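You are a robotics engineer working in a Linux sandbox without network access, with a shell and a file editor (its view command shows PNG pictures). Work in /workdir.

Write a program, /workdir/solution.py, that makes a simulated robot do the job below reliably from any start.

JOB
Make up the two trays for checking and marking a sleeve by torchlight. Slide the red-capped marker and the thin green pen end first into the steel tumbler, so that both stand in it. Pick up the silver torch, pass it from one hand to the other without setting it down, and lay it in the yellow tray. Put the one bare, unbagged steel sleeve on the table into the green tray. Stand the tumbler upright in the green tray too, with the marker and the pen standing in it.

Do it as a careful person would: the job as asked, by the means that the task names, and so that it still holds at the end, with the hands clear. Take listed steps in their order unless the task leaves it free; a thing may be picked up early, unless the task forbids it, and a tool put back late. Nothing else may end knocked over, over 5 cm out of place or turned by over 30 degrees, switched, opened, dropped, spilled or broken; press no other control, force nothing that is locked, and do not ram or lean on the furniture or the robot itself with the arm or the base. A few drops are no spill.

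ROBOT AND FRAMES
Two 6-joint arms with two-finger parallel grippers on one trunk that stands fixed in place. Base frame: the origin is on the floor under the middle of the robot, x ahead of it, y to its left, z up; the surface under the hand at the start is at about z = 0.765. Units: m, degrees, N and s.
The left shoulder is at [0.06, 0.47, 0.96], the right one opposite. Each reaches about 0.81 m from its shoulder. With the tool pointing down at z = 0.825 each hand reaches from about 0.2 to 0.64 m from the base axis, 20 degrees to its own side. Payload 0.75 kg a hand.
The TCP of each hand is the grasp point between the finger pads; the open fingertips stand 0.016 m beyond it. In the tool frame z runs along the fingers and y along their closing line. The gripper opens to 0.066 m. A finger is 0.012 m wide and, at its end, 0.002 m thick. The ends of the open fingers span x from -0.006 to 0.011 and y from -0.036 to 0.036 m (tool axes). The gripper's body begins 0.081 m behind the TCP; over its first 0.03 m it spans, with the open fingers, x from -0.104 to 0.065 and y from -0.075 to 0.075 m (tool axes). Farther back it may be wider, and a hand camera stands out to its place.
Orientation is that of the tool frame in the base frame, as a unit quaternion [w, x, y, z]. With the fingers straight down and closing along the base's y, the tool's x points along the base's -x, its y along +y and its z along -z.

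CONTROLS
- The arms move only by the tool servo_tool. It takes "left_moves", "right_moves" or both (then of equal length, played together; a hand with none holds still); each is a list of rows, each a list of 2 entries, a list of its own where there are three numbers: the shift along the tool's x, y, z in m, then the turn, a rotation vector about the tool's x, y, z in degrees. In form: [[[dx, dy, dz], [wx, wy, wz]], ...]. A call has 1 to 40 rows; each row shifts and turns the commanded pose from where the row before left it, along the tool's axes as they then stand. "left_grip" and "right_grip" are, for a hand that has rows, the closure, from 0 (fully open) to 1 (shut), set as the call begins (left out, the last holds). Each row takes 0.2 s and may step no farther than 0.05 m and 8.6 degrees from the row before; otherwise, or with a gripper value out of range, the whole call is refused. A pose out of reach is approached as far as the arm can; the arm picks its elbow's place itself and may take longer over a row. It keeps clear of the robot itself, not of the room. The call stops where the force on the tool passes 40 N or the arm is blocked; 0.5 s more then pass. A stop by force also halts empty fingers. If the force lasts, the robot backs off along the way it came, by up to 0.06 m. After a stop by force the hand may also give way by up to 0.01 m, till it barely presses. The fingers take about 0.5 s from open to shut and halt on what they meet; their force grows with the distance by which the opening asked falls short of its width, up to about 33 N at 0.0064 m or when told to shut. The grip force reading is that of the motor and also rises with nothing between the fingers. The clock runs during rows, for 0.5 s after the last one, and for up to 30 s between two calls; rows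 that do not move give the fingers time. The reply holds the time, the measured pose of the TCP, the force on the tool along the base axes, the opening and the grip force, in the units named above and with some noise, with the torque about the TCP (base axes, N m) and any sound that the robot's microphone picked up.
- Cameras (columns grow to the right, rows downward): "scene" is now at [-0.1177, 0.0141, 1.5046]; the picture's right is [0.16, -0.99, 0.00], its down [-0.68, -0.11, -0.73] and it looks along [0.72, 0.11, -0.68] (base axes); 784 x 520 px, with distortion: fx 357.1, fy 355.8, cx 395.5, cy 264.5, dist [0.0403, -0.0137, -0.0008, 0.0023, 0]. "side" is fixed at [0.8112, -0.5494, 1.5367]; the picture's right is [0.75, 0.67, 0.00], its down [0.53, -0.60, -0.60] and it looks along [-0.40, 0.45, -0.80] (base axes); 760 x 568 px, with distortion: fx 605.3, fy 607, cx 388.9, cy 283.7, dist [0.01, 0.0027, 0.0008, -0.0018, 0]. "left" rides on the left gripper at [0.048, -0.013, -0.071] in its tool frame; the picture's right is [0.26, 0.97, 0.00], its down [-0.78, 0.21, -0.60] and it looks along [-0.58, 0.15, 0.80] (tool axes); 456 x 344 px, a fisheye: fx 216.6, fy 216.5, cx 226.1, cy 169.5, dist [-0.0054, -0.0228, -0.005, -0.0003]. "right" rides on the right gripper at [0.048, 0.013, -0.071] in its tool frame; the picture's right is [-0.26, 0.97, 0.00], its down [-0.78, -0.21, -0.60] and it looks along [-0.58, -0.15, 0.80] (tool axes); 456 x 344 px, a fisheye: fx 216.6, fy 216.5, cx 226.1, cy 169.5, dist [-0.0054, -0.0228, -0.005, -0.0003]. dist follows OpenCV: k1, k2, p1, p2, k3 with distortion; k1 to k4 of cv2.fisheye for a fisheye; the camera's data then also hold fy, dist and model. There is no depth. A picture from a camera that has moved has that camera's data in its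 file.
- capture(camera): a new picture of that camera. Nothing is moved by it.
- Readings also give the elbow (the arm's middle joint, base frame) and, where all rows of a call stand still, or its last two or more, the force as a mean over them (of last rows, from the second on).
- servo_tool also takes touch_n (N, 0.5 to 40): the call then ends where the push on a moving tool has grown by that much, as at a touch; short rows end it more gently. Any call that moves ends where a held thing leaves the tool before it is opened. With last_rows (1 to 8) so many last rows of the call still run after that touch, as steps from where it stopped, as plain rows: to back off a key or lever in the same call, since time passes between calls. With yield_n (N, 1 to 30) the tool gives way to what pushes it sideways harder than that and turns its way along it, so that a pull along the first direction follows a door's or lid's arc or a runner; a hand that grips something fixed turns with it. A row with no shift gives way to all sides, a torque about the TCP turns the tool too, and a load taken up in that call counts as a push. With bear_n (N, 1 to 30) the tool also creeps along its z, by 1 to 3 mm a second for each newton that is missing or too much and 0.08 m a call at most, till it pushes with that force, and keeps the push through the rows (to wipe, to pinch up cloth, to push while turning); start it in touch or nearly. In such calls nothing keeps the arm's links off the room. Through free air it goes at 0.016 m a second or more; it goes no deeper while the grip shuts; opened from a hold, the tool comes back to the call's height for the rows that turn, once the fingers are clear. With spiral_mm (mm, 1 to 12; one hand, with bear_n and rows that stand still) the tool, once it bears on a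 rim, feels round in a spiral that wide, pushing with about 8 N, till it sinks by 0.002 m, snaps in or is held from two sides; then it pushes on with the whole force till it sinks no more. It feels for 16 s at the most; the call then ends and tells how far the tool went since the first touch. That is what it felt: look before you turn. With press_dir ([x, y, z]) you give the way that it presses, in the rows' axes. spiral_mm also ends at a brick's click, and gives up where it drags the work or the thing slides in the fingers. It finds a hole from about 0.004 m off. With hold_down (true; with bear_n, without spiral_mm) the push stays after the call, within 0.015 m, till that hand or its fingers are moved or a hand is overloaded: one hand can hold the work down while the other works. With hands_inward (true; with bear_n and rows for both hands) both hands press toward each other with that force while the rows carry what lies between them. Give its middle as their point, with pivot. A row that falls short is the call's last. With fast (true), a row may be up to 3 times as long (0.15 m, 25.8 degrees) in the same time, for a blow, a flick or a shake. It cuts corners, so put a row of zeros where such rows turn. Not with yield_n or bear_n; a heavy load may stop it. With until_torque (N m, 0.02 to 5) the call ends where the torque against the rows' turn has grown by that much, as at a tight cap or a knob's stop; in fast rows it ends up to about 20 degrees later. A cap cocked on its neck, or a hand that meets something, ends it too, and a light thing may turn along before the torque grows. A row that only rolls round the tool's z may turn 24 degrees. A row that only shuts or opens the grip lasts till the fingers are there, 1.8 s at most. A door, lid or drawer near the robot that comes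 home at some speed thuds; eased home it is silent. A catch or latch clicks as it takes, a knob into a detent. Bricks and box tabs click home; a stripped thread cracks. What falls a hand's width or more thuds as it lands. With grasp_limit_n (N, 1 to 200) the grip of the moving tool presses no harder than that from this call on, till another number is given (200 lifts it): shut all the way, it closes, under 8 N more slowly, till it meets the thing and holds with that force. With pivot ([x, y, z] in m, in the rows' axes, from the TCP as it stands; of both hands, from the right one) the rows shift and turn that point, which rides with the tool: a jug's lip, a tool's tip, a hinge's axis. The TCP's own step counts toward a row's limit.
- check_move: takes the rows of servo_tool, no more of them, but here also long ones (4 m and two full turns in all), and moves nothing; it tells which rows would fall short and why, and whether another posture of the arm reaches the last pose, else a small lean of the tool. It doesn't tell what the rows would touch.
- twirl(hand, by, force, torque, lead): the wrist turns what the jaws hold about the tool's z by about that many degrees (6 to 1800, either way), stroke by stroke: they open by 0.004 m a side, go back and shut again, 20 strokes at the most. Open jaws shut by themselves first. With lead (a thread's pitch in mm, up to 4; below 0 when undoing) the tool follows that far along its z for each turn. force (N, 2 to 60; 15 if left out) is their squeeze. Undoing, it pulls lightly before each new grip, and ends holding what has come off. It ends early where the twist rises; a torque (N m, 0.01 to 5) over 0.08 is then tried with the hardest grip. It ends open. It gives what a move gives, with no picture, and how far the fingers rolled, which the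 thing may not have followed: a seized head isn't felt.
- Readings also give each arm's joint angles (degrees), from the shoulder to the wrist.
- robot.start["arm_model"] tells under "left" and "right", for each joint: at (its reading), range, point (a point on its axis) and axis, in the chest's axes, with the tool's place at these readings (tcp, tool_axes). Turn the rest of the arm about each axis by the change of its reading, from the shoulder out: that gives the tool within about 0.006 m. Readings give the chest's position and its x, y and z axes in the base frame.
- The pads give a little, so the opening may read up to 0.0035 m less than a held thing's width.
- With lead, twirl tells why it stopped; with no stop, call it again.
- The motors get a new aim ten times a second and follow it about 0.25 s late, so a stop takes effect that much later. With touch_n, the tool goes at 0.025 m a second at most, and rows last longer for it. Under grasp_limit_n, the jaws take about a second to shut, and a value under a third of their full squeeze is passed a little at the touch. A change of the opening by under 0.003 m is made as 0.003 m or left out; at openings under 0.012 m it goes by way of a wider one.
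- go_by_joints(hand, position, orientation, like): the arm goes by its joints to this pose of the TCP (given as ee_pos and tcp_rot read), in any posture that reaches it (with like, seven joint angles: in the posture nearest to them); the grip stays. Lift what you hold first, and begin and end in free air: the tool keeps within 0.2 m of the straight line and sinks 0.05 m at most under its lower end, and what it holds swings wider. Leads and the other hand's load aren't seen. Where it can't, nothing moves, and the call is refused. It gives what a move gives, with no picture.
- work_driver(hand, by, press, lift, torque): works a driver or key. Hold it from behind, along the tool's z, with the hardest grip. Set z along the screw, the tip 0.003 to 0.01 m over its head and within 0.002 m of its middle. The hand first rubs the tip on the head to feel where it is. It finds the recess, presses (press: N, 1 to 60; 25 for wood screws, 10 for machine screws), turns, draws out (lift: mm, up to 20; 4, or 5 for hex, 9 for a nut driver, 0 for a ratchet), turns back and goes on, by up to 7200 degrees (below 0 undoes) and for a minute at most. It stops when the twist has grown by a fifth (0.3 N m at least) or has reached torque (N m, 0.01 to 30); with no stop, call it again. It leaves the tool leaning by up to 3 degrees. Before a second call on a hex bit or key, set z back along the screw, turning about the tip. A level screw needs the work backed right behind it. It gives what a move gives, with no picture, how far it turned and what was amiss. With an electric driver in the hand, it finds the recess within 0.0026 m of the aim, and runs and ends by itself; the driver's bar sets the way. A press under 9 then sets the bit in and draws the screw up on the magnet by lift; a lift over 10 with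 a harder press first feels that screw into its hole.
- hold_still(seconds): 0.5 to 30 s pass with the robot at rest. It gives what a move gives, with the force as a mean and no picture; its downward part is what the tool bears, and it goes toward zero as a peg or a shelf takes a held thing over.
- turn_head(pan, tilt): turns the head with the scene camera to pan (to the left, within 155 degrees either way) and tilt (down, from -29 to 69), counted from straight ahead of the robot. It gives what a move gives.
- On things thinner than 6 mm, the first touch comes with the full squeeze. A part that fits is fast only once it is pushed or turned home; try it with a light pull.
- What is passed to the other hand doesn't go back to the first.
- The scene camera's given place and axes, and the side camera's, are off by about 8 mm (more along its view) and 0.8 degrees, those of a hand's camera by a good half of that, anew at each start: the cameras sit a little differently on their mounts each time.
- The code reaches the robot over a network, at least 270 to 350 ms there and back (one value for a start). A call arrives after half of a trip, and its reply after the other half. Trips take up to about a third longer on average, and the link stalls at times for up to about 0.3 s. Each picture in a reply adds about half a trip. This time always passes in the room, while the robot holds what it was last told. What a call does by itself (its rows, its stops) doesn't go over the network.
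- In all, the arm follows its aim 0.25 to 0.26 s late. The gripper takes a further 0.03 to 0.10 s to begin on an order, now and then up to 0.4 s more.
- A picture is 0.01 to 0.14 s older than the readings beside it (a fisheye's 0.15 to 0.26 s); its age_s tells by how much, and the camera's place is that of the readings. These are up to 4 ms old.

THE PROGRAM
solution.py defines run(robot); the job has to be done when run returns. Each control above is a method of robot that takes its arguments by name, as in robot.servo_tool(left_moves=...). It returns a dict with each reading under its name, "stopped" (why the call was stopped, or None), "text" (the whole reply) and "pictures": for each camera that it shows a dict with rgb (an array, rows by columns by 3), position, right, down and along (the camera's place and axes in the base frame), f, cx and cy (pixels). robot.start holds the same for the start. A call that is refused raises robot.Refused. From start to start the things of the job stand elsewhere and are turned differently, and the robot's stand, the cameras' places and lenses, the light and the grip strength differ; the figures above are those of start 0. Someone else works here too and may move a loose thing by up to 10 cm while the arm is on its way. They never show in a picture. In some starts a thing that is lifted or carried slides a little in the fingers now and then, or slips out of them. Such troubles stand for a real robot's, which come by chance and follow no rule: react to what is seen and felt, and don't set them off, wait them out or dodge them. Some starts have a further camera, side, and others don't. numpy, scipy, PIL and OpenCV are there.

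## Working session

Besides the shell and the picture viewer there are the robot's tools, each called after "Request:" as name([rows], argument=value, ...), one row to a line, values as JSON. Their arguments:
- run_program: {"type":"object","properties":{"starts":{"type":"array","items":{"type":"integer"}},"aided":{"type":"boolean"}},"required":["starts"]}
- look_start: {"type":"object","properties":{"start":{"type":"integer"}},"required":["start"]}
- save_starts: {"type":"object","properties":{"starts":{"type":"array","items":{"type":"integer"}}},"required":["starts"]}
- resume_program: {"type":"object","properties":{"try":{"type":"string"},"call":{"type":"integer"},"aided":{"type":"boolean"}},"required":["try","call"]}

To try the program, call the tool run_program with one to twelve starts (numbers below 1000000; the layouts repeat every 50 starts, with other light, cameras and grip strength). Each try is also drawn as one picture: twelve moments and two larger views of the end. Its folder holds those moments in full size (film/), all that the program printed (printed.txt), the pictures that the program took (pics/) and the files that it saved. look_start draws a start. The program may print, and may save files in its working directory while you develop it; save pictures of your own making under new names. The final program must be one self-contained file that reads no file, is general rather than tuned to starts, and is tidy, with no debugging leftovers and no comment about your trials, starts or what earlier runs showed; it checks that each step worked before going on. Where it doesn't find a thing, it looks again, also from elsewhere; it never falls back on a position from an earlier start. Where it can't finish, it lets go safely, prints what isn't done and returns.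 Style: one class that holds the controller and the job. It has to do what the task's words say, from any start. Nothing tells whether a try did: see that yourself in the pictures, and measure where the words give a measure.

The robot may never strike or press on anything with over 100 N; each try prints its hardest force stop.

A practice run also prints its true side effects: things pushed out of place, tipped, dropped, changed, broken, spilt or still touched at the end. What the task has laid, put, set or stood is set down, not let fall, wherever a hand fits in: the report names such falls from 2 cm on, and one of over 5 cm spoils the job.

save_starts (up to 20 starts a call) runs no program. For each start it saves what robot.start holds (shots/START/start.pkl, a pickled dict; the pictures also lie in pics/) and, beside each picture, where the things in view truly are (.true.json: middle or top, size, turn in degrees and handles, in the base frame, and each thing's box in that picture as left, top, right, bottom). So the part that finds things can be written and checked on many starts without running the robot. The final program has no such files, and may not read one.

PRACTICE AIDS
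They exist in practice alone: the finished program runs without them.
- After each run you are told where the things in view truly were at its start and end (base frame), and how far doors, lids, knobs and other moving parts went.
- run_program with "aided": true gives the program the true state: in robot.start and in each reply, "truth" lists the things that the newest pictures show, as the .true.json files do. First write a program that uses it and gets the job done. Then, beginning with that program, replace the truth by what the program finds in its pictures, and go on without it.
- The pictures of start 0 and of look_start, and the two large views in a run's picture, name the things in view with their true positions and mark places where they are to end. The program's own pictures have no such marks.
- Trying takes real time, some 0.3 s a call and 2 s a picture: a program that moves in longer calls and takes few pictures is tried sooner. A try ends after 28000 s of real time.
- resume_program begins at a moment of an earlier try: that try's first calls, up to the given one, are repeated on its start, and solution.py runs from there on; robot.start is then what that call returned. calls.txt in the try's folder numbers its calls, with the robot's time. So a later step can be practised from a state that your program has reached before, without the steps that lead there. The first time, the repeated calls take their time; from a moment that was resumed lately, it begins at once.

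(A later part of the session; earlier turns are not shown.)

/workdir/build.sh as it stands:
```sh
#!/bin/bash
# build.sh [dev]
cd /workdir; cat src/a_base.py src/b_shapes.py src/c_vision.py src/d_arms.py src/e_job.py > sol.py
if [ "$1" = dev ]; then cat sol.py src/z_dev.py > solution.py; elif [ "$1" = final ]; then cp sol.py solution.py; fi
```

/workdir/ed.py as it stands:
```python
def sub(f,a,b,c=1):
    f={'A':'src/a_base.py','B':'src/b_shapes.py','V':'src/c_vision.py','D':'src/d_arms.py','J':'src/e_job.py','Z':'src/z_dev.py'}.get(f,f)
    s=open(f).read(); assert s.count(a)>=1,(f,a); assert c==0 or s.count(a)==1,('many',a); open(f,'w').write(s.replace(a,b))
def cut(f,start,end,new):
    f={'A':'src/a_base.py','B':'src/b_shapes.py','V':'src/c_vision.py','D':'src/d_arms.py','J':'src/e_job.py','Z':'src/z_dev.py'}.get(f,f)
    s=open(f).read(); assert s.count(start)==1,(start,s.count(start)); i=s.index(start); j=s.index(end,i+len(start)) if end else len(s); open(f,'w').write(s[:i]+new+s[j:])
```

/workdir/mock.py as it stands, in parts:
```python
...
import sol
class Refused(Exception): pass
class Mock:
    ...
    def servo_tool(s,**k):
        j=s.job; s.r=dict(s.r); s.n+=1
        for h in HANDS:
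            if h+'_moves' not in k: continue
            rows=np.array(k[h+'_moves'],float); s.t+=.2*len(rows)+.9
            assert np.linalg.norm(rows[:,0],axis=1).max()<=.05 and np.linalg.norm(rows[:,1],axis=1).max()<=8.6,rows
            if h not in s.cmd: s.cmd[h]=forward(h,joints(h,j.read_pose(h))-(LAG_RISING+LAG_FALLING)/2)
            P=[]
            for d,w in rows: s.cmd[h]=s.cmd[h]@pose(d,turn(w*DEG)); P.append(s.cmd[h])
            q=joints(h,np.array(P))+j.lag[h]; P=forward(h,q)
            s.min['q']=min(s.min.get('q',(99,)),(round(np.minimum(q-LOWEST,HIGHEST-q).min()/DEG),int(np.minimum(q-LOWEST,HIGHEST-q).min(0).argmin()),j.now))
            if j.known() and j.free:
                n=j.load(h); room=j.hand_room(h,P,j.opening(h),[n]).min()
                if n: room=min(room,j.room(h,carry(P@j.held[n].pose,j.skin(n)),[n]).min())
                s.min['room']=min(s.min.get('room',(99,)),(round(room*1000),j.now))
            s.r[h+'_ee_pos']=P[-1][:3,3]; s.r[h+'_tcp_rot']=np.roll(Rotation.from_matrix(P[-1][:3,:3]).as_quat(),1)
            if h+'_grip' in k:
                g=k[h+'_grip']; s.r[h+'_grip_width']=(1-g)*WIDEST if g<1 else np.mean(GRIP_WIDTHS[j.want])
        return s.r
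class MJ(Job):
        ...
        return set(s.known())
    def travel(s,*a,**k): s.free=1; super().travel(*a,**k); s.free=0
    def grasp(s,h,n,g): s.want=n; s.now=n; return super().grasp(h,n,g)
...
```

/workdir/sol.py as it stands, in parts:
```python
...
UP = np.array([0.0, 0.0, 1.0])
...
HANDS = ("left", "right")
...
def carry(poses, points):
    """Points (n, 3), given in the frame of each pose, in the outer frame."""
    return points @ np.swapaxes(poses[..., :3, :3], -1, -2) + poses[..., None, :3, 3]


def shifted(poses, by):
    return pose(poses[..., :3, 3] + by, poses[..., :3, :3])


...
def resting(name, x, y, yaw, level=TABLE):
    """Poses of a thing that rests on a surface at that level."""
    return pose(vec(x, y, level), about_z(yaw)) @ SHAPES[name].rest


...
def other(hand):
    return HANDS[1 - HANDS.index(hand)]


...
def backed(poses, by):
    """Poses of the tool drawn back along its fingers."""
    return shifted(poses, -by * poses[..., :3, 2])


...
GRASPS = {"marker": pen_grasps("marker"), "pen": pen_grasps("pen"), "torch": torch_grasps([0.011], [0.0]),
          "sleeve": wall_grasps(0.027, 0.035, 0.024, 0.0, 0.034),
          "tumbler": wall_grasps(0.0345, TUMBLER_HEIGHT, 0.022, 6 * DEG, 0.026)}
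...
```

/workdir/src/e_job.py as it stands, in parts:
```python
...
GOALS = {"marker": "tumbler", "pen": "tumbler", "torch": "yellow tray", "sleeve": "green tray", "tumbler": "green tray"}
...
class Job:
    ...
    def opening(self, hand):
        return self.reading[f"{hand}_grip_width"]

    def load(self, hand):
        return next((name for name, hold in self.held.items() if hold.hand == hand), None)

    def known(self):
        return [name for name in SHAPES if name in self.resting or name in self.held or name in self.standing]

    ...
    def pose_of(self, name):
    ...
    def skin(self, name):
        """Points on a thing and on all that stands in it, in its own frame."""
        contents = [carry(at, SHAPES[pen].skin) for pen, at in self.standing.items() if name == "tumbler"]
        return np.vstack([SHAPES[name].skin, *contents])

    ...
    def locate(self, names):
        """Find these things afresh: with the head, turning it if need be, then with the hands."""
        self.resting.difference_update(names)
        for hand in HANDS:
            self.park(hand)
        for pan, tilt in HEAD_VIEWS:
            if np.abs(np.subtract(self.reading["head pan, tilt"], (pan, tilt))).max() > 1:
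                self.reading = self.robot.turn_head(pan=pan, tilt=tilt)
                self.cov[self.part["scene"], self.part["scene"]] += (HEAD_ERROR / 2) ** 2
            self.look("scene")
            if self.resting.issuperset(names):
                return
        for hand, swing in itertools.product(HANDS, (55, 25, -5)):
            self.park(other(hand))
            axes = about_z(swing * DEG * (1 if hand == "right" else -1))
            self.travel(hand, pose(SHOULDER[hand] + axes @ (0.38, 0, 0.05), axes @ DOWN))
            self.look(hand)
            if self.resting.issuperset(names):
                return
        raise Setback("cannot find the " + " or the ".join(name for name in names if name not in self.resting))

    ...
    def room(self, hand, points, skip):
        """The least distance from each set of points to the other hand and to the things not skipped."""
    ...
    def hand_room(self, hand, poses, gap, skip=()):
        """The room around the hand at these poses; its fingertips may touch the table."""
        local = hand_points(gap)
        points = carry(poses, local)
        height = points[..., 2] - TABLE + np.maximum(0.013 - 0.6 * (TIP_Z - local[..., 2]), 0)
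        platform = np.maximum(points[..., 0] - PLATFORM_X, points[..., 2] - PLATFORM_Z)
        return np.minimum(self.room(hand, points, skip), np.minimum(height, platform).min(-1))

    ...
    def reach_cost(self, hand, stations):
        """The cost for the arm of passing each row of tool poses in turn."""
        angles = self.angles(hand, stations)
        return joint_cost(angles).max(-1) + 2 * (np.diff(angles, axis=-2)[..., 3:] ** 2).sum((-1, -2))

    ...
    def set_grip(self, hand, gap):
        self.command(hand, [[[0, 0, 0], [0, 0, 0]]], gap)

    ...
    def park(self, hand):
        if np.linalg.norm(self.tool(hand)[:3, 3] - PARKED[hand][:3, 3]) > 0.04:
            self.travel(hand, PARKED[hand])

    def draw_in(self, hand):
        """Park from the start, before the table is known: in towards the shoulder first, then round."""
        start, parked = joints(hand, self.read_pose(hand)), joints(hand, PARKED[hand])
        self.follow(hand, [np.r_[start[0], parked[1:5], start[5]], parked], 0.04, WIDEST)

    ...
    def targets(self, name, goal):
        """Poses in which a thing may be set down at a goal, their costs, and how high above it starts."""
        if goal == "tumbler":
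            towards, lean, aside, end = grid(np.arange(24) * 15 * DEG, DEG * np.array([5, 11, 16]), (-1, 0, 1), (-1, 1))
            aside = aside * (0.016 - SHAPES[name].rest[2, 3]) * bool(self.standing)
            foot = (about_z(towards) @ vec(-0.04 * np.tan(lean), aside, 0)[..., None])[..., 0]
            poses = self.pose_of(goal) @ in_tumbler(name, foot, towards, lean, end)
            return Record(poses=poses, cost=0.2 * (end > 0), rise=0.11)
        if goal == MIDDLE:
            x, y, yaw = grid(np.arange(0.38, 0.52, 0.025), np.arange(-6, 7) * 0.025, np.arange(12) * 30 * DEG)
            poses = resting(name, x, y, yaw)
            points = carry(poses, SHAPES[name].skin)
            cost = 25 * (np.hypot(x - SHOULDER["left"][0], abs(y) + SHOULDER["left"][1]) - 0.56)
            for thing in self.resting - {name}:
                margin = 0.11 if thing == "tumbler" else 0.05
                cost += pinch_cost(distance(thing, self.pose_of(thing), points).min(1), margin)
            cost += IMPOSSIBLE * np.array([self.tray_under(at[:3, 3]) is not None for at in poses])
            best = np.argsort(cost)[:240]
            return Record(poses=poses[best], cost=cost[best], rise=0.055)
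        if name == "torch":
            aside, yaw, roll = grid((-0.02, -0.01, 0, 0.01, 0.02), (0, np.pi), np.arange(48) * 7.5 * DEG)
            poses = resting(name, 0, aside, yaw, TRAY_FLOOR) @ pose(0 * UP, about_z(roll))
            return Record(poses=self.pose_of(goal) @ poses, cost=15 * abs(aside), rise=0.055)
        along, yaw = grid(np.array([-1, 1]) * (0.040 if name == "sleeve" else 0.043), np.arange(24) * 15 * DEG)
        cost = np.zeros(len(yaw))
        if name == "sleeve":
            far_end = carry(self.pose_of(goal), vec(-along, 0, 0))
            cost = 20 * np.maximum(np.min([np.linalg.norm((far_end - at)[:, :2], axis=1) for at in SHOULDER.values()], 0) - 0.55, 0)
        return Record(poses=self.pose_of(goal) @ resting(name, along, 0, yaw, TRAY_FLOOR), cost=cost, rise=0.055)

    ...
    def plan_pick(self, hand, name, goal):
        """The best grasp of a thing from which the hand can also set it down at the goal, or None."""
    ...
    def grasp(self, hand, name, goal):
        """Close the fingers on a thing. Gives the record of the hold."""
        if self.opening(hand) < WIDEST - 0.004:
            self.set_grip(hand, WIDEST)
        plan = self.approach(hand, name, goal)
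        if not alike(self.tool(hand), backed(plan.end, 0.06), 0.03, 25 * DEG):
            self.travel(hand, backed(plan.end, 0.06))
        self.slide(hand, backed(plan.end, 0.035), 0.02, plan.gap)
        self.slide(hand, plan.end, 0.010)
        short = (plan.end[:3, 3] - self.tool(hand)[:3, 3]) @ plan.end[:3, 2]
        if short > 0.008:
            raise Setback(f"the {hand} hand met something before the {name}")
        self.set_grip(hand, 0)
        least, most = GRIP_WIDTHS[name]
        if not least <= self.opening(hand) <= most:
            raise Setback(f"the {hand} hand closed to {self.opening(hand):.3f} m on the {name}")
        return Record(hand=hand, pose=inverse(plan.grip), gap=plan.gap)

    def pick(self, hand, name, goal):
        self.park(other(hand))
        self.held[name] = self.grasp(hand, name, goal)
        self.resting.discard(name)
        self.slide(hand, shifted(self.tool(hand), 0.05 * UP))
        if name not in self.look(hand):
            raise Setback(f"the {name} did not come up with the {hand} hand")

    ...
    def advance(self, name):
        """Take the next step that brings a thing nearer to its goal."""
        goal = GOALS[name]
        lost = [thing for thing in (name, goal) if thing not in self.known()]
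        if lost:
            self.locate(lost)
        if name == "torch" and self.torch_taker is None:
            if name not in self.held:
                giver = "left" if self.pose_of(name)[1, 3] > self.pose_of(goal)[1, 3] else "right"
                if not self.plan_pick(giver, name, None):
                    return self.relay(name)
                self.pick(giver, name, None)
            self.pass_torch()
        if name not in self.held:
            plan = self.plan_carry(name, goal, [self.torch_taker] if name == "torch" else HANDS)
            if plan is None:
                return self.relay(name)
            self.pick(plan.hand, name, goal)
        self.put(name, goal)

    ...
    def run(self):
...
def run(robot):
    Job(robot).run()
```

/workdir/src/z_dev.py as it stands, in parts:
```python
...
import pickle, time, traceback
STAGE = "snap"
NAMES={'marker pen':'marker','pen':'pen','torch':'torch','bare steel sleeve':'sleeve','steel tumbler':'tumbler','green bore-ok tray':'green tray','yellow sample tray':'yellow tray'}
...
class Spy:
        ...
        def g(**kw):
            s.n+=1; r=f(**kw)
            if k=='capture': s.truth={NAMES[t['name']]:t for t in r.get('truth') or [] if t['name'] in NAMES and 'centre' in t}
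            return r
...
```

```bash
cd /workdir && python3 - <<'E'
from ed import *
sub('mock.py',"""(round(room*1000),j.now))""","""(round(room*1000),j.now,h[0],j.why,f'{k0}/{len(P)}',bool(n)))""")
sub('mock.py',"""room=j.hand_room(h,P,j.opening(h),[n]).min()""","""room=j.hand_room(h,P,j.opening(h),[n])""")
sub('mock.py',"""room=min(room,j.room(h,carry(P@j.held[n].pose,j.skin(n)),[n]).min())""","""room=np.minimum(room,j.room(h,carry(P@j.held[n].pose,j.skin(n)),[n]))
                k0=room.argmin(); room=room.min()
                if room<.012 and VERB: print('   ',round(room*1000),j.now,h[0],j.why,f'{k0}/{len(P)}',n,P[k0][:3,3].round(3).tolist())""")
sub('mock.py',"s.free=1;","s.free=1; s.why=sys._getframe(1).f_code.co_name+'<'+sys._getframe(2).f_code.co_name;")
sub('mock.py',"class Refused","VERB=len(sys.argv)>2\nclass Refused")
E
python3 mock.py "[14,25,4,0,6,11]" v | cut -c1-200
cat > t.py <<'E'
from mock import *
r=Mock(21); j=MJ(r)
class Stop(Exception): pass
def relay(n,o=j.relay):
    if n=='sleeve' and 'once' in j.__dict__: raise Stop
    if n=='sleeve': j.once=1
    o(n)
j.relay=relay
try: j.run()
except Stop: pass
for n in j.known(): print(n,j.pose_of(n)[:3,3].round(3).tolist())
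h='left';g=GRASPS['sleeve']; ends=j.pose_of('sleeve')@g.poses
st=np.stack([backed(ends, by) for by in (0.07, 0.03, 0.012, 0)] + [shifted(ends, 0.05 * UP)], 1)
c=j.reach_cost(h,st); rm=j.hand_room(h,st[:,:4],g.gap[:,None]).min(1)
i=np.argsort(c)[:20]; print(c[i],rm[i]*1000)
print(j.plan_pick(h,'sleeve',None))
E
python3 t.py
```

```text
    10 pen r put<advance 15/17 pen [0.583, -0.022, 0.998]
    -1 torch r inspect<put 0/31 torch [0.425, -0.042, 0.823]
    11 tumbler l grasp<grasp 3/4 None [0.566, 0.062, 0.904]
14 R:mark 1.3 | R:pen 2.8 | L:torc 0.1 | R:torc 3.3 | L:slee 0.7 | L:tumb 5.2 |  {'q': (6, 1, 'pen'), 'room': (-1, 'torch', 'r', 'inspect<put', '0/31', True)} n87 l29 T243 cpu3
    7 pen l put<advance 4/5 pen [0.614, 0.149, 0.996]
    -2 torch r inspect<put 0/29 torch [0.373, 0.035, 0.821]
    8 tumbler l grasp<grasp 4/5 None [0.643, 0.195, 0.909]
25 L:mark 0.6 | L:pen 2.9 | L:torc 0.2 | R:torc 1.8 | L:slee 0.4 | L:tumb 3.8 |  {'q': (5, 2, 'tumbler'), 'room': (-2, 'torch', 'r', 'inspect<put', '0/29', True)} n87 l30 T227 cpu3
    8 pen r put<advance 8/9 pen [0.538, 0.01, 0.996]
    1 torch r inspect<put 0/33 torch [0.424, -0.081, 0.825]
4 R:mark 0.6 | R:pen 3.3 | L:torc 0.2 | R:torc 3.1 | L:slee 1.0 | L:tumb 2.8 |  {'q': (8, 2, 'sleeve'), 'room': (1, 'torch', 'r', 'inspect<put', '0/33', True)} n88 l29 T238 cpu3
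    8 pen r put<advance 12/13 pen [0.628, -0.118, 0.996]
    10 pen r park<pick 0/33 None [0.521, -0.18, 0.874]
    8 torch r inspect<put 0/34 torch [0.467, 0.041, 0.842]
    3 tumbler r grasp<grasp 2/3 None [0.599, -0.095, 0.904]
    4 tumbler r park<pick 0/28 None [0.366, -0.057, 0.91]
    5 tumbler l grasp<grasp 2/3 None [0.383, 0.04, 0.916]
0 R:mark 0.6 | R:pen 3.3 | L:torc 0.1 | R:torc 3.0 | L:slee 4.2 | R:tumb>M 7.2 | L:tumb 0.4 |  {'q': (10, 2, 'tumbler'), 'room': (3, 'tumbler', 'r', 'grasp<grasp', '2/3', False)} n102 l32 T278 cpu4
    9 pen r put<advance 3/5 pen [0.423, 0.03, 1.0]
    3 pen r park<pick 0/31 None [0.277, 0.076, 0.874]
    7 tumbler l grasp<grasp 3/4 None [0.466, 0.055, 0.915]
6 R:mark 0.7 | R:pen 3.5 | L:torc 0.2 | R:torc 1.8 | L:slee 0.9 | L:tumb 2.1 |  {'q': (1, 1, 'pen'), 'room': (3, 'pen', 'r', 'park<pick', '0/31', False)} n91 l30 T246 cpu4
    8 pen r put<advance 8/9 pen [0.511, 0.041, 0.996]
    6 pen r park<pick 0/34 None [0.402, 0.106, 0.871]
    2 torch r inspect<put 0/30 torch [0.327, -0.042, 0.826]
    9 tumbler l grasp<grasp 7/8 None [0.543, 0.086, 0.909]
11 R:mark 0.7 | R:pen 3.6 | L:torc 0.2 | R:torc 1.9 | L:slee 0.5 | L:tumb 2.6 |  {'q': (5, 1, 'pen'), 'room': (2, 'torch', 'r', 'inspect<put', '0/30', True)} n90 l29 T243 cpu4
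green tray [0.604, 0.119, 0.765]
yellow tray [0.62, -0.25, 0.765]
marker [0.634, -0.065, 0.834]
tumbler [0.636, -0.065, 0.765]
torch [0.63, -0.25, 0.786]
sleeve [0.38, -0.0, 0.765]
pen [0.628, -0.054, 0.835]
[0.03 0.03 0.03 0.03 0.03 0.03 0.03 0.03 0.03 0.03 0.03 0.03 0.04 0.04 0.04 0.04 0.04 0.04 0.04 0.04] [-2.49 -3.83 -1.81 -3.03 -3.55 -2.11 -3.98 -3.56 -2.02 -3.2  -3.47 -3.78 -3.13 -4.13 -3.02 -3.61 -2.17 -3.1  -4.14 -3.84]
None
```

```bash
cd /workdir && python3 - <<'E'
from ed import *
sub('J','''            self.travel(hand, backed(plan.end, 0.06))
        self.slide''','''            self.set_grip(hand, plan.gap)
            self.travel(hand, backed(plan.end, 0.06))
        self.slide''')
sub('J','''        goal = GOALS[name]
        lost =''','''        goal = GOALS[name]
        self.park_idle()
        lost =''')
sub('J','''        self.resting.difference_update(names)
        for hand in HANDS:
            self.park(hand)
''','''        self.resting.difference_update(names)
        for hand in HANDS:
            self.park(hand)
''')
sub('J','''    def draw_in(''','''    def park_idle(self):
        for hand in HANDS:
            if not self.load(hand):
                self.park(hand)

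    def draw_in(''')
sub('J','''        self.park(other(hand))
        self.held[name] = self.grasp''','''        self.held[name] = self.grasp''')
sub('J','''            return Record(poses=poses, cost=0.2 * (end > 0), rise=0.11)''','''            outward = np.cos(towards + self.state[self.part[goal][2]])
            return Record(poses=poses, cost=0.2 * (end > 0) + 0.6 * (1 - outward), rise=0.11)''')
sub('Z','STAGE = "snap"','STAGE = "all"')
E
./build.sh dev; (timeout 570 python3 mock.py "range(0,20)" > m1.txt &  timeout 570 python3 mock.py "range(20,40)" > m2.txt; wait); cat m1.txt m2.txt | sed 's/{.*//' | cut -c1-200
```

```text
0 R:mark 1.4 | R:pen 4.1 | L:torc 0.1 | R:torc 3.0 | L:slee 4.2 | R:tumb>M 7.2 | L:tumb 0.4 |  
1 R:mark 5.4 | R:pen 3.5 | L:torc 0.2 | R:torc 3.0 | L:slee 1.0 | L:tumb 1.4 |  
2 R:mark>M 2.6 | L:mark 3.1 | L:pen 4.2 | L:torc 0.1 | R:torc 4.8 | L:slee 1.9 | L:tumb 2.7 |  
3 R:mark 1.1 | R:pen 4.2 | L:torc 0.2 | R:torc 2.0 | L:slee 3.8 | R:tumb>M 3.1 | L:tumb 0.4 |  
4 R:mark 1.4 | R:pen 4.1 | L:torc 0.2 | R:torc 3.1 | L:slee 1.0 | L:tumb 2.8 |  
5 R:mark 3.2 | R:pen 6.8 | L:torc 0.1 | R:torc 3.2 | L:slee 2.9 | L:tumb 4.2 |  
6 R:mark 1.2 | R:pen 4.5 | L:torc 0.2 | R:torc 1.8 | L:slee 0.9 | L:tumb 0.8 |  
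7 R:mark 1.4 | R:pen 4.0 | L:torc 0.8 | R:torc 1.8 | L:slee 2.7 | R:tumb>M 7.2 | L:tumb 1.1 |  
8 R:mark 1.4 | R:pen 3.8 | L:torc 0.2 | R:torc 2.0 | L:slee 1.3 | L:tumb 2.9 |  
9 R:mark 3.7 | R:pen 4.9 | L:torc 0.1 | R:torc 3.7 | L:slee 1.0 | L:tumb 1.3 |  
10 R:mark 1.3 | R:pen 3.5 | L:torc 0.2 | R:torc 1.9 | L:slee 4.1 | L:tumb 1.4 |  
11 R:mark 1.6 | L:pen 3.7 | L:torc 0.2 | R:torc 1.9 | L:slee 0.5 | L:tumb 4.5 |  
12 R:mark 3.0 | R:pen 6.6 | L:torc 0.1 | R:torc 3.1 | L:slee 1.0 | L:tumb 4.7 |  
13 R:mark 2.0 | R:pen 6.1 | L:torc 0.2 | R:torc 2.1 | L:slee 0.5 | L:tumb 1.3 |  
14 R:mark 2.0 | R:pen 3.5 | L:torc 0.1 | R:torc 3.3 | L:slee 0.7 | L:tumb 5.2 |  
15 R:mark 2.7 | R:pen 4.1 | L:torc 0.2 | R:torc 1.9 | L:slee 0.6 | L:tumb 3.3 |  
16 R:mark 2.9 | R:pen 5.4 | L:torc 0.1 | R:torc 3.0 | L:slee 1.6 | L:tumb 4.5 |  
17 R:mark 2.4 | R:pen 6.1 | L:torc 0.2 | R:torc 3.0 | L:slee 0.6 | L:tumb 2.7 |  
18 R:mark 2.4 | L:pen 5.4 | L:torc 0.2 | R:torc 1.8 | L:slee 0.7 | L:tumb 7.0 |  
19 R:mark 1.1 | R:pen 3.3 | L:torc 0.1 | R:torc 4.1 | L:slee 2.8 | L:tumb 5.4 |  
20 R:mark 1.5 | R:pen 4.6 | L:torc 0.2 | R:torc 1.9 | L:slee 1.2 | R:tumb>M 6.3 | L:tumb 0.3 |  
21 R:mark 1.6 | R:pen 4.1 | L:torc 0.1 | R:torc 4.1 | R:slee>M 0.8 | L:slee 5.2 | R:tumb>M 7.9 | L:tumb 3.3 |  
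22 R:mark 1.6 | R:pen 4.2 | L:torc 0.2 | R:torc 1.8 | L:slee 0.4 | L:tumb 4.3 |  
23 R:mark 1.2 | R:pen 5.0 | L:torc 0.2 | R:torc 1.8 | L:slee 1.1 | R:tumb>M 4.6 | L:tumb 0.5 |  
24 R:mark 2.0 | R:pen 6.0 | L:torc 0.1 | R:torc 4.1 | L:slee 3.5 | L:tumb 4.5 |  
25 L:mark 1.4 | L:pen 3.6 | L:torc 0.2 | R:torc 1.8 | L:slee 0.4 | L:tumb 5.7 |  
26 R:mark 1.9 | R:pen 4.1 | L:torc 0.2 | R:torc 3.1 | L:slee 1.1 | L:tumb 3.9 |  
27 R:mark 2.9 | L:pen 3.5 | L:torc 0.2 | R:torc 3.1 | L:slee 0.5 | L:tumb 5.3 |  
28 R:mark 1.3 | R:pen 3.9 | L:torc 0.1 | R:torc 3.3 | L:slee 6.1 | R:tumb>M 5.2 | L:tumb 0.9 |  
29 R:mark 1.7 | R:pen 4.1 | L:torc 0.2 | R:torc 3.0 | L:slee 3.0 | L:tumb 5.4 |  
30 R:mark 1.3 | R:pen 4.3 | L:torc 0.2 | R:torc 3.0 | L:slee 0.7 | L:tumb 2.0 |  
31 R:mark 3.0 | R:pen 3.4 | L:torc 0.8 | R:torc 1.8 | R:slee 3.9 | R:tumb 2.8 |  
32 R:mark 1.7 | R:pen 4.0 | L:torc 0.1 | R:torc 3.4 | L:slee 5.1 | R:tumb>M 7.4 | L:tumb 0.5 |  
33 R:mark>M 4.6 | L:mark 1.3 | L:pen 6.3 | L:torc 0.2 | R:torc 7.3 | L:slee 0.5 | L:tumb 2.9 |  
34 R:mark 1.4 | R:pen 3.9 | L:torc 0.2 | R:torc 1.8 | L:slee 6.7 | L:tumb 1.2 |  
35 R:mark 0.8 | R:pen 3.9 | L:torc 0.1 | R:torc 3.0 | L:slee 1.8 | L:tumb 5.4 |  
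36 R:mark 3.1 | R:pen 3.8 | L:torc 0.2 | R:torc 3.0 | L:slee 1.0 | L:tumb 4.0 |  
37 R:mark 1.5 | R:pen 4.5 | L:torc 0.2 | R:torc 1.8 | L:slee 1.4 | L:tumb 4.6 |  
38 L:mark 4.3 | L:pen 4.3 | L:torc 0.2 | R:torc 3.8 | L:slee 0.4 | L:tumb 4.6 |  
39 L:mark 2.0 | L:pen 3.7 | L:torc 3.8 | R:torc 5.6 | L:slee 0.4 | L:tumb 2.3 |  
```

Request:
run_program(starts=[4], aided=true)

```text
start 4: the program ran to its end; ended at 558 s after 217 calls; force stops 0; side effects: none; picture: runs/009_start4/film.png
truly, at the start (base frame, m): marker pen middle [0.437, -0.162, 0.774], turned -58.0 degrees; tumbler top [0.557, 0.038, 0.769], turned -165.0 degrees; pen middle [0.405, -0.08, 0.77], turned 0.0 degrees; torch middle [0.376, 0.228, 0.787], turned 161.0 degrees; yellow sample tray top [0.57, -0.2, 0.767], turned 90.0 degrees; bare steel sleeve middle [0.377, 0.003, 0.782], turned -15.0 degrees; green bore-ok tray top [0.56, 0.22, 0.767], turned 90.0 degrees; steel tumbler middle [0.557, 0.038, 0.814], turned -165.0 degrees; green bore-ok tray middle [0.56, 0.22, 0.782], turned 90.0 degrees; yellow sample tray middle [0.57, -0.2, 0.782], turned 90.0 degrees
truly, at the end (base frame, m): marker pen middle [0.572, 0.19, 0.837], turned 42.0 degrees; tumbler top [0.564, 0.182, 0.773], turned -113.0 degrees; pen middle [0.563, 0.167, 0.837], turned 36.0 degrees; torch middle [0.578, -0.197, 0.785], turned 92.0 degrees; yellow sample tray top [0.562, -0.199, 0.767], turned 89.0 degrees; bare steel sleeve middle [0.567, 0.261, 0.786], turned 15.0 degrees; green bore-ok tray top [0.56, 0.22, 0.767], turned 90.0 degrees; steel tumbler middle [0.564, 0.182, 0.818], turned -113.0 degrees; green water bottle middle [0.5, -0.72, 0.891], turned 90.0 degrees
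Setback: the right hand was stopped: stopped in row 9 (right hand): the held thing left the tool; the commanded pose is now the measured one.
Setback: the right hand does not see the marker.
Setback: the right hand was stopped: stopped in row 10 (right hand): the held thing left the tool; the commanded pose is now the measured one.
Setback: the left hand was stopped: stopped in row 11 (left hand): the held thing left the tool; the commanded pose is now the measured one.
Setback: the tumbler is not where it was.
Setback: the left hand closed to 0.015 m on the tumbler.
Setback: the tumbler is not where it was.
Setback: the tumbler is not where it was.
Not done: []
```

View /workdir/runs/009_start4/film.png

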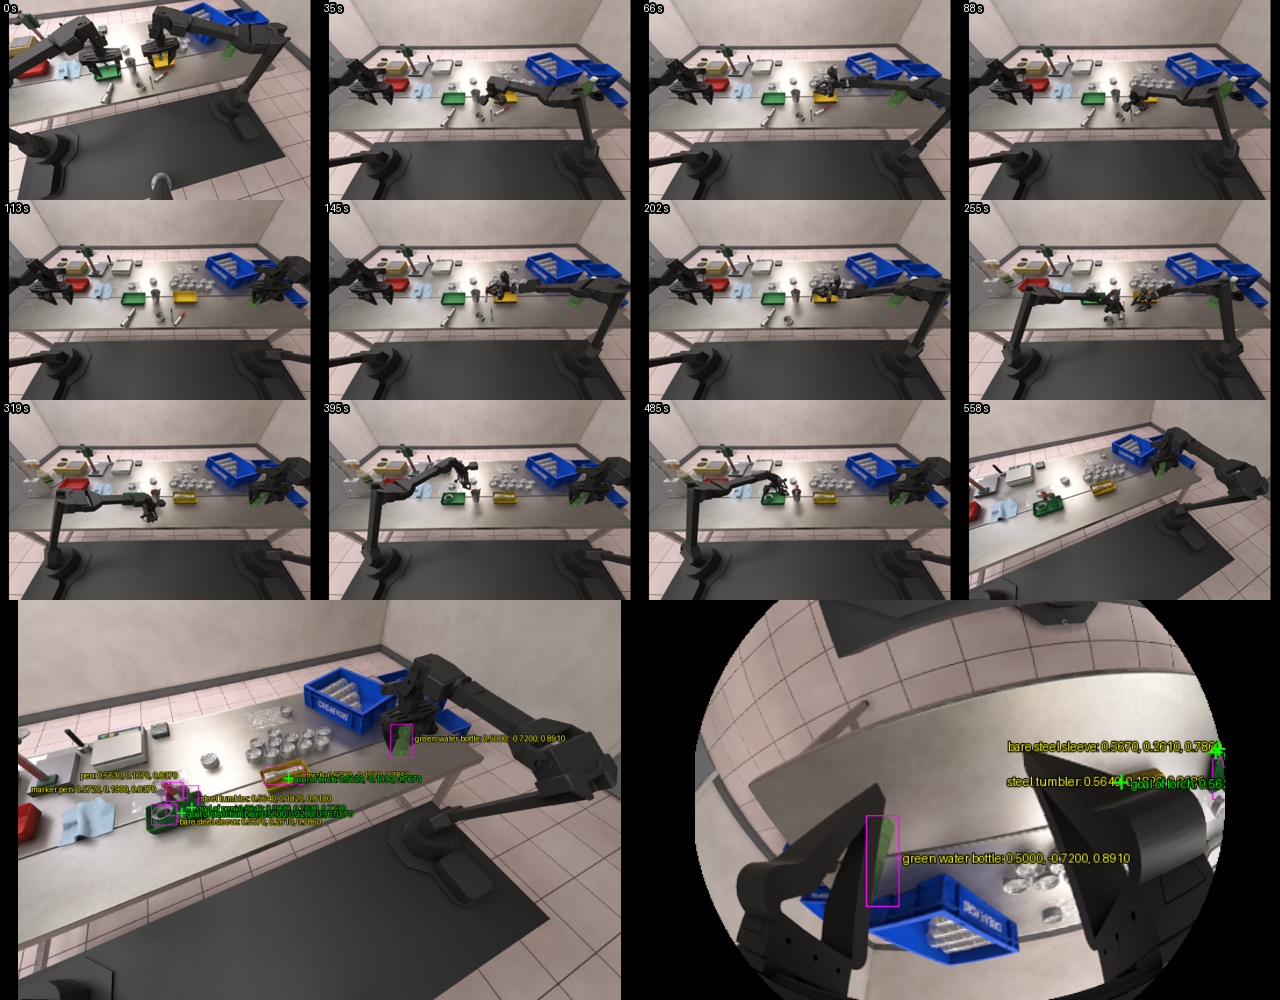

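```bash
cd /workdir; wc runs/009_start4/log.txt; sed -n 1,125p runs/009_start4/log.txt | cut -c1-210
```

```text
  499  7864 47124 runs/009_start4/log.txt
[4] LOOK scene None d [-1.9, -0.2, 2.5] e [-0.0, -0.5, 0.1]
[4]      green tray ok [(0.79, 1.0, 1.3), (0.79, 1.0, 3.5), (0.79, 1.0, 4.5), (0.79, 1.0, 1.2)] 
[4]      yellow tray ok [(0.75, 1.0, 0.9), (0.75, 1.0, 3.6), (0.75, 1.0, 2.6), (0.75, 1.0, 0.6)] 
[4]      marker ok [(0.7, 1.0, 0.5), (0.71, 1.0, 4.3), (0.67, 1.0, 4.8), (0.71, 1.0, 0.4)] est-true [14.8, 5.6, 0.0] tilt 0
[4]      tumbler ok [(0.56, 1.0, 0.2), (0.32, 0.69, 0.4), (0.29, 1.0, 0.4), (0.56, 1.0, 0.0)] est-true [8.7, 7.8, -0.5] tilt 0
[4]      torch ok [(0.22, 0.37, 0.0), (0.28, 1.0, 0.9), (0.19, 0.27, 0.0), (0.27, 1.0, 0.4)] est-true [2.6, 2.0, -3.3] tilt 0
[4]      sleeve ok [(0.35, 1.0, 0.5), (0.19, 0.55, 0.7), (0.17, 0.55, 0.4), (0.35, 1.0, 0.1)] est-true [9.3, 3.4, 0.5] tilt 0
[4]      pen ok [(0.52, 1.0, 0.4), (0.52, 1.0, 2.7), (0.29, 1.0, 0.4), (0.52, 1.0, 0.4)] est-true [10.8, 5.2, 0.0] tilt 0
[4] ===== marker
[4] plan_pick left marker tumbler None
[4] plan_pick right marker tumbler (np.float64(2.62), 'gap', np.float64(0.044), 'z', [0.16, -0.26, -0.95])
[4] plan_pick right marker tumbler (np.float64(2.62), 'gap', np.float64(0.044), 'z', [0.16, -0.26, -0.95])
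[5] travel right [0.401, -0.115, 0.925] err [-1.2, -0.3, -9.1] [-0.2, 1.4, -0.1] q [53.0, 35.0, 68.0, -16.0, 85.0, -67.0] F [-11.5, -16.4, -2.6] w 0.0659 0.1
[6] LOOK right marker d [1.6, 0.3, 3.2] e [-2.5, -2.9, 1.1]
[6]      yellow tray ok [(0.82, 0.69, 2.2)] est-true [16.8, 4.1, 0.5] tilt 0
[6]      marker ok [(0.73, 1.0, 2.6)] est-true [7.0, 4.3, 0.0] tilt 0
[6]      tumbler ok [(0.62, 0.4, 1.7)] est-true [9.3, 6.4, -0.5] tilt 0
[6]      sleeve ok [(0.45, 1.0, 1.4)] est-true [6.6, 2.8, 0.5] tilt 0
[6]      pen ok [(0.6, 1.0, 1.3)] est-true [6.3, 4.8, 0.0] tilt 0
[6] plan_pick right marker tumbler (np.float64(1.52), 'gap', np.float64(0.044), 'z', [0.16, -0.26, -0.95])
[7] travel right [0.408, -0.138, 0.844] err [-0.9, 1.0, 1.3] [-0.1, -0.0, 0.1] q [49.0, 37.0, 79.0, -14.0, 71.0, -66.0] F [3.1, 4.4, 5.6] w 0.0659 0.1
[8] LOOK right marker d [3.2, -0.9, 4.0] e [-2.3, -2.2, 1.1]
[8]      yellow tray MISS [(0.44, 0.43, 0.3)] est-true [14.2, 4.9, 0.5] tilt 0
[8]      marker ok [(0.61, 1.0, 1.2)] est-true [3.9, 4.9, 0.0] tilt 0
[8]      sleeve ok [(0.61, 1.0, 1.4)] est-true [4.9, 4.1, 0.5] tilt 0
[8]      pen ok [(0.6, 0.84, 1.1)] est-true [4.0, 5.8, 0.0] tilt 0
[8] plan_pick right marker tumbler (np.float64(1.43), 'gap', np.float64(0.044), 'z', [0.16, -0.27, -0.95])
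[9] grip right 0.044 -> 0.0441 0.1
[10] travel right [0.406, -0.099, 0.839] err [-0.4, -1.1, -0.7] [0.2, 0.3, 0.3] q [52.0, 43.0, 70.0, -13.0, 75.0, -63.0] F [-12.9, -17.9, 0.6] w 0.0441 0.0
[11] slide right [0.41, -0.105, 0.815] err [1.1, 1.8, 1.2] [0.0, -0.2, -0.1] q [52.0, 45.0, 70.0, -14.0, 72.0, -62.0] F [2.4, 5.1, 5.1] w 0.0441 0.0
[12] slide right [0.416, -0.115, 0.782] err [0.1, -0.3, 2.0] [-0.1, -0.4, 0.1] q [51.0, 47.0, 73.0, -15.0, 67.0, -62.0] F [4.6, 7.2, 9.0] w 0.0435 0.1
[13] grip right 0 -> 0.0155 20.9
[14] STOP the right hand was stopped: stopped in row 9 (right hand): the held thing left the tool; the commanded pose is now the measured one
[14] slide right [0.417, -0.115, 0.833] err [-1.9, -2.2, -5.5] [-0.8, 0.7, -0.0] q [51.0, 42.0, 72.0, -15.0, 73.0, -64.0] F [2.5, 1.9, 0.0] w 0.0 15.1
[14] RECOVER <run_path>.Setback: the right hand was stopped: stopped in row 9 (right hand): the held thing left the tool; the commanded pose is now the measured one
[15] LOOK right None d [2.8, -0.8, 3.5] e [-2.3, -2.2, 1.1]
[15]      yellow tray MISS [(0.41, 0.38, 1.6)] est-true [14.2, 4.9, 0.5] tilt 0
[15]      marker ok [(0.57, 0.61, 4.2)] est-true [-2.7, 9.4, 24.5] tilt 18 held [27.3, 0.3, 39.7] axis [0.849, -0.006, 0.528]
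[16] slide right [0.414, -0.117, 0.867] err [-1.0, -0.7, -6.1] [-0.6, 0.6, -0.2] q [51.0, 40.0, 70.0, -14.0, 79.0, -65.0] F [-2.2, -2.2, -9.5] w 0.0 15.2
[17] travel right [0.438, -0.06, 0.989] err [-0.9, -1.0, 5.0] [0.0, -0.9, 0.4] q [36.0, 17.0, 104.0, 91.0, 34.0, -107.0] F [13.8, 9.8, -4.1] w 0.0 15.2
[18] LOOK right tumbler d [1.2, 1.8, 2.5] e [-1.1, -1.4, 3.2]
[18]      marker MISS [(-0.29, 0.56, 2.3)] est-true [4.3, 125.4, 176.7] tilt 18 held [27.3, 0.3, 39.7] axis [0.849, -0.006, 0.528]
[18]      tumbler ok [(0.59, 0.9, 2.8)] est-true [5.7, 0.6, -0.5] tilt 0
[18]      torch ok [(0.38, 1.0, 2.1)] est-true [1.5, 3.5, -3.3] tilt 0
[18] RECOVER <run_path>.Setback: the right hand does not see the marker
[19] LOOK right None d [1.5, 2.1, 1.5] e [-0.9, -1.4, 3.3]
[19]      marker MISS [(-0.31, 0.58, 1.9)] est-true [4.6, 125.8, 175.8] tilt 18 held [27.3, 0.3, 39.7] axis [0.849, -0.006, 0.528]
[19]      tumbler ok [(0.61, 0.9, 1.0)] est-true [4.6, -0.0, -0.5] tilt 0
[20] grip right 0.03 -> 0.03 0.1
[21] slide right [0.425, -0.102, 1.013] err [0.6, 0.1, 1.4] [0.3, 0.0, 0.0] q [31.0, 9.0, 111.0, 87.0, 38.0, -105.0] F [13.4, 10.6, -3.7] w 0.03 0.1
[22] travel right [0.28, -0.47, 1.06] err [-3.9, 0.5, 3.6] [-0.0, -1.1, -0.1] q [-1.0, -27.0, 116.0, 1.0, 92.0, 2.0] F [8.7, -0.8, 2.3] w 0.03 0.1
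[23] LOOK scene None d [-10.1, -0.0, 2.8] e [0.3, -0.7, -0.6]
[23]      green tray ok [(0.83, 1.0, 1.1)] 
[23]      yellow tray ok [(0.77, 1.0, 1.1)] 
[23]      marker ok [(0.68, 0.98, 0.6), (0.69, 0.98, 4.4), (0.63, 0.96, 4.7), (0.69, 0.98, 0.4)] est-true [7.2, 4.2, 0.0] tilt 18
[23]      tumbler ok [(0.59, 1.0, 1.7)] est-true [5.7, 2.8, -0.5] tilt 0
[23]      torch ok [(0.27, 1.0, 0.4)] est-true [1.0, 2.3, -3.3] tilt 0
[23]      sleeve ok [(0.36, 1.0, 0.6)] est-true [4.0, 2.0, 0.5] tilt 0
[23]      pen ok [(0.52, 1.0, 0.5)] est-true [3.3, 3.6, 0.0] tilt 0
[23] plan_pick left marker tumbler None
[23] plan_pick right marker tumbler (np.float64(2.55), 'gap', np.float64(0.044), 'z', [0.16, -0.26, -0.95])
[24] grip right 0.066 -> 0.0659 0.0
[24] plan_pick right marker tumbler (np.float64(2.56), 'gap', np.float64(0.044), 'z', [0.16, -0.26, -0.95])
[25] travel right [0.394, -0.114, 0.925] err [-0.6, 1.6, -6.4] [0.2, 1.1, 0.2] q [52.0, 34.0, 68.0, -13.0, 86.0, -63.0] F [-12.5, -15.6, -2.1] w 0.0659 0.1
[26] LOOK right marker d [1.3, -1.7, 2.1] e [-1.7, -2.2, 1.0]
[26]      yellow tray ok [(0.77, 0.67, 3.4)] est-true [13.4, 2.5, 0.5] tilt 0
[26]      marker ok [(0.71, 1.0, 2.3)] est-true [4.3, 4.5, 0.0] tilt 18
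[26]      tumbler ok [(0.47, 0.32, 1.9)] est-true [7.5, 3.4, -0.5] tilt 0
[26]      sleeve ok [(0.47, 1.0, 1.5)] est-true [5.0, 3.2, 0.5] tilt 0
[26]      pen ok [(0.56, 1.0, 0.7)] est-true [3.8, 4.7, 0.0] tilt 0
[26] plan_pick right marker tumbler (np.float64(1.5), 'gap', np.float64(0.044), 'z', [0.16, -0.27, -0.95])
[27] travel right [0.405, -0.136, 0.844] err [0.1, 1.0, 1.5] [0.2, 0.1, -0.1] q [50.0, 37.0, 78.0, -15.0, 72.0, -64.0] F [3.3, 4.7, 6.0] w 0.0659 0.1
[28] LOOK right marker d [3.1, -2.2, 1.6] e [-1.4, -1.6, 1.1]
[28]      yellow tray MISS [(0.44, 0.44, 0.5)] est-true [12.1, 2.8, 0.5] tilt 0
[28]      marker ok [(0.62, 1.0, 2.0)] est-true [2.1, 4.2, 0.0] tilt 18
[28]      sleeve ok [(0.57, 1.0, 1.2)] est-true [4.1, 3.7, 0.5] tilt 0
[28]      pen ok [(0.62, 0.85, 0.6)] est-true [2.8, 5.0, 0.0] tilt 0
[28] plan_pick right marker tumbler (np.float64(1.44), 'gap', np.float64(0.044), 'z', [0.16, -0.27, -0.95])
[29] grip right 0.044 -> 0.0441 0.0
[30] travel right [0.404, -0.097, 0.839] err [-1.4, -1.0, -0.2] [0.2, 0.2, -0.1] q [53.0, 43.0, 69.0, -14.0, 76.0, -62.0] F [-12.7, -19.0, 0.3] w 0.0441 0.1
[31] slide right [0.408, -0.104, 0.815] err [1.4, 1.8, 0.8] [-0.0, -0.3, 0.2] q [53.0, 45.0, 69.0, -15.0, 73.0, -61.0] F [3.1, 5.2, 4.9] w 0.0441 0.1
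[32] slide right [0.413, -0.113, 0.782] err [0.3, -0.3, 0.5] [0.2, 0.1, -0.1] q [51.0, 47.0, 72.0, -15.0, 68.0, -61.0] F [2.9, 4.8, 4.4] w 0.0441 0.1
[33] grip right 0 -> 0.0158 21.2
[34] slide right [0.414, -0.115, 0.831] err [-0.8, -0.4, -2.5] [-0.3, 0.4, 0.0] q [51.0, 43.0, 71.0, -15.0, 74.0, -63.0] F [1.6, 2.5, -8.6] w 0.0158 20.7
[35] LOOK right None d [2.7, -2.0, 1.4] e [-1.4, -1.6, 1.1]
[35]      yellow tray MISS [(0.34, 0.35, 1.1)] est-true [12.1, 2.8, 0.5] tilt 0
[35]      marker ok [(0.64, 0.56, 0.7)] est-true [-0.8, 2.2, -0.6] tilt 8 held [45.1, 0.2, 22.1] axis [0.946, 0.007, 0.325]
[36] STOP the right hand was stopped: stopped in row 10 (right hand): the held thing left the tool; the commanded pose is now the measured one
[36] travel right [0.44, -0.051, 0.995] err [-67.7, -59.8, -114.2] [-83.4, -7.5, 42.4] q [50.0, 33.0, 77.0, -1.0, 76.0, -71.0] F [4.6, 4.5, 1.9] w 0.0 16.9
[36] RECOVER <run_path>.Setback: the right hand was stopped: stopped in row 10 (right hand): the held thing left the tool; the commanded pose is now the measured one
[37] LOOK right None d [3.1, 0.4, 1.7] e [-1.3, -1.0, 1.0]
[37]      marker MISS [(-0.06, 0.45, 1.1)] est-true [33.0, -14.0, 90.2] tilt 54 held [45.1, 0.2, 22.1] axis [0.946, 0.007, 0.325]
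[37]      tumbler ok [(0.52, 0.74, 0.8)] est-true [6.2, 3.3, -0.5] tilt 0
[37]      pen ok [(0.54, 0.68, 1.4)] est-true [2.4, 8.3, 1.0] tilt 54
[38] grip right 0.03 -> 0.03 0.1
[39] slide right [0.374, -0.103, 0.931] err [-0.4, -0.4, -4.8] [-0.6, 0.6, 0.1] q [50.0, 32.0, 70.0, -1.0, 85.0, -71.0] F [-0.9, -1.8, -9.1] w 0.03 0.2
[40] travel right [0.28, -0.47, 1.06] err [-3.1, 0.9, 4.5] [0.3, -1.6, -0.2] q [-1.0, -28.0, 116.0, 2.0, 91.0, -0.0] F [11.3, 1.2, 5.4] w 0.03 0.0
[41] LOOK scene None d [-12.8, 2.1, 1.2] e [0.4, -0.9, -0.7]
[41]      green tray ok [(0.83, 1.0, 0.9)] 
[41]      yellow tray ok [(0.77, 1.0, 1.1)] 
[41]      marker ok [(0.7, 0.95, 1.4), (0.71, 0.97, 3.1), (0.15, 1.0, 0.6), (0.7, 0.97, 0.3)] est-true [4.3, 5.9, 1.0] tilt 54
[41]      tumbler ok [(0.58, 1.0, 0.7)] est-true [6.1, 4.5, -0.5] tilt 0
[41]      torch ok [(0.28, 1.0, 0.5)] est-true [1.2, 3.9, -3.3] tilt 0
[41]      sleeve ok [(0.37, 1.0, 0.5)] est-true [3.3, 3.4, 0.5] tilt 0
[41]      pen ok [(0.59, 1.0, 2.7)] est-true [2.4, 8.0, 1.0] tilt 54
[41] plan_pick left marker tumbler (np.float64(6.44), 'gap', np.float64(0.03), 'z', [0.34, -0.28, -0.9])
[41] plan_pick right marker tumbler (np.float64(2.6), 'gap', np.float64(0.044), 'z', [-0.24, 0.2, -0.95])
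[42] grip right 0.066 -> 0.0659 0.0
[42] plan_pick right marker tumbler (np.float64(2.61), 'gap', np.float64(0.044), 'z', [-0.24, 0.2, -0.95])
[43] travel right [0.401, -0.19, 0.925] err [-0.5, 0.5, -6.6] [0.0, 0.9, 0.1] q [31.0, 24.0, 87.0, 20.0, 77.0, 66.0] F [-14.1, -9.1, -1.5] w 0.0659 0.0
[44] LOOK right marker d [0.4, 0.9, -1.1] e [-1.2, -0.6, 2.3]
[44]      marker ok [(0.65, 1.0, 0.8)] est-true [3.0, 6.6, 1.0] tilt 54
[44]      sleeve ok [(0.53, 0.42, 1.5)] est-true [3.6, 3.4, 0.5] tilt 0
[44]      pen ok [(0.57, 1.0, 1.6)] est-true [2.7, 7.7, 1.0] tilt 54
[44] plan_pick right marker tumbler (np.float64(1.75), 'gap', np.float64(0.044), 'z', [-0.24, 0.19, -0.95])
[45] travel right [0.42, -0.131, 0.844] err [-1.6, -0.8, -0.2] [-0.1, 0.5, -0.1] q [36.0, 38.0, 77.0, 20.0, 71.0, 69.0] F [-15.1, -11.0, 0.6] w 0.0659 0.1
[46] LOOK right marker d [2.8, 2.4, -0.0] e [-1.3, -0.5, 3.2]
[46]      yellow tray ok [(0.62, 0.58, 2.1)] est-true [10.6, 2.5, 0.5] tilt 0
[46]      marker ok [(0.64, 1.0, 1.2)] est-true [3.5, 7.0, 1.0] tilt 54
[46]      pen ok [(0.56, 1.0, 1.3)] est-true [2.0, 7.2, 1.0] tilt 54
[46] plan_pick right marker tumbler (np.float64(1.72), 'gap', np.float64(0.044), 'z', [-0.24, 0.19, -0.95])
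[47] grip right 0.044 -> 0.0441 0.1
[48] travel right [0.42, -0.169, 0.839] err [-0.8, -0.1, -1.8] [0.0, 0.1, 0.4] q [32.0, 34.0, 86.0, 20.0, 67.0, 63.0] F [16.7, 12.6, -4.0] w 0.0441 0.0
[49] slide right [0.414, -0.165, 0.815] err [1.8, 0.2, 2.4] [-0.0, -0.2, -0.1] q [33.0, 36.0, 87.0, 21.0, 64.0, 63.0] F [3.7, 1.5, 4.4] w 0.0441 0.0
[50] slide right [0.405, -0.158, 0.782] err [-0.7, -0.8, 0.3] [-0.0, -0.2, -0.2] q [34.0, 39.0, 89.0, 22.0, 58.0, 62.0] F [5.9, 2.2, 4.1] w 0.0441 0.0
```

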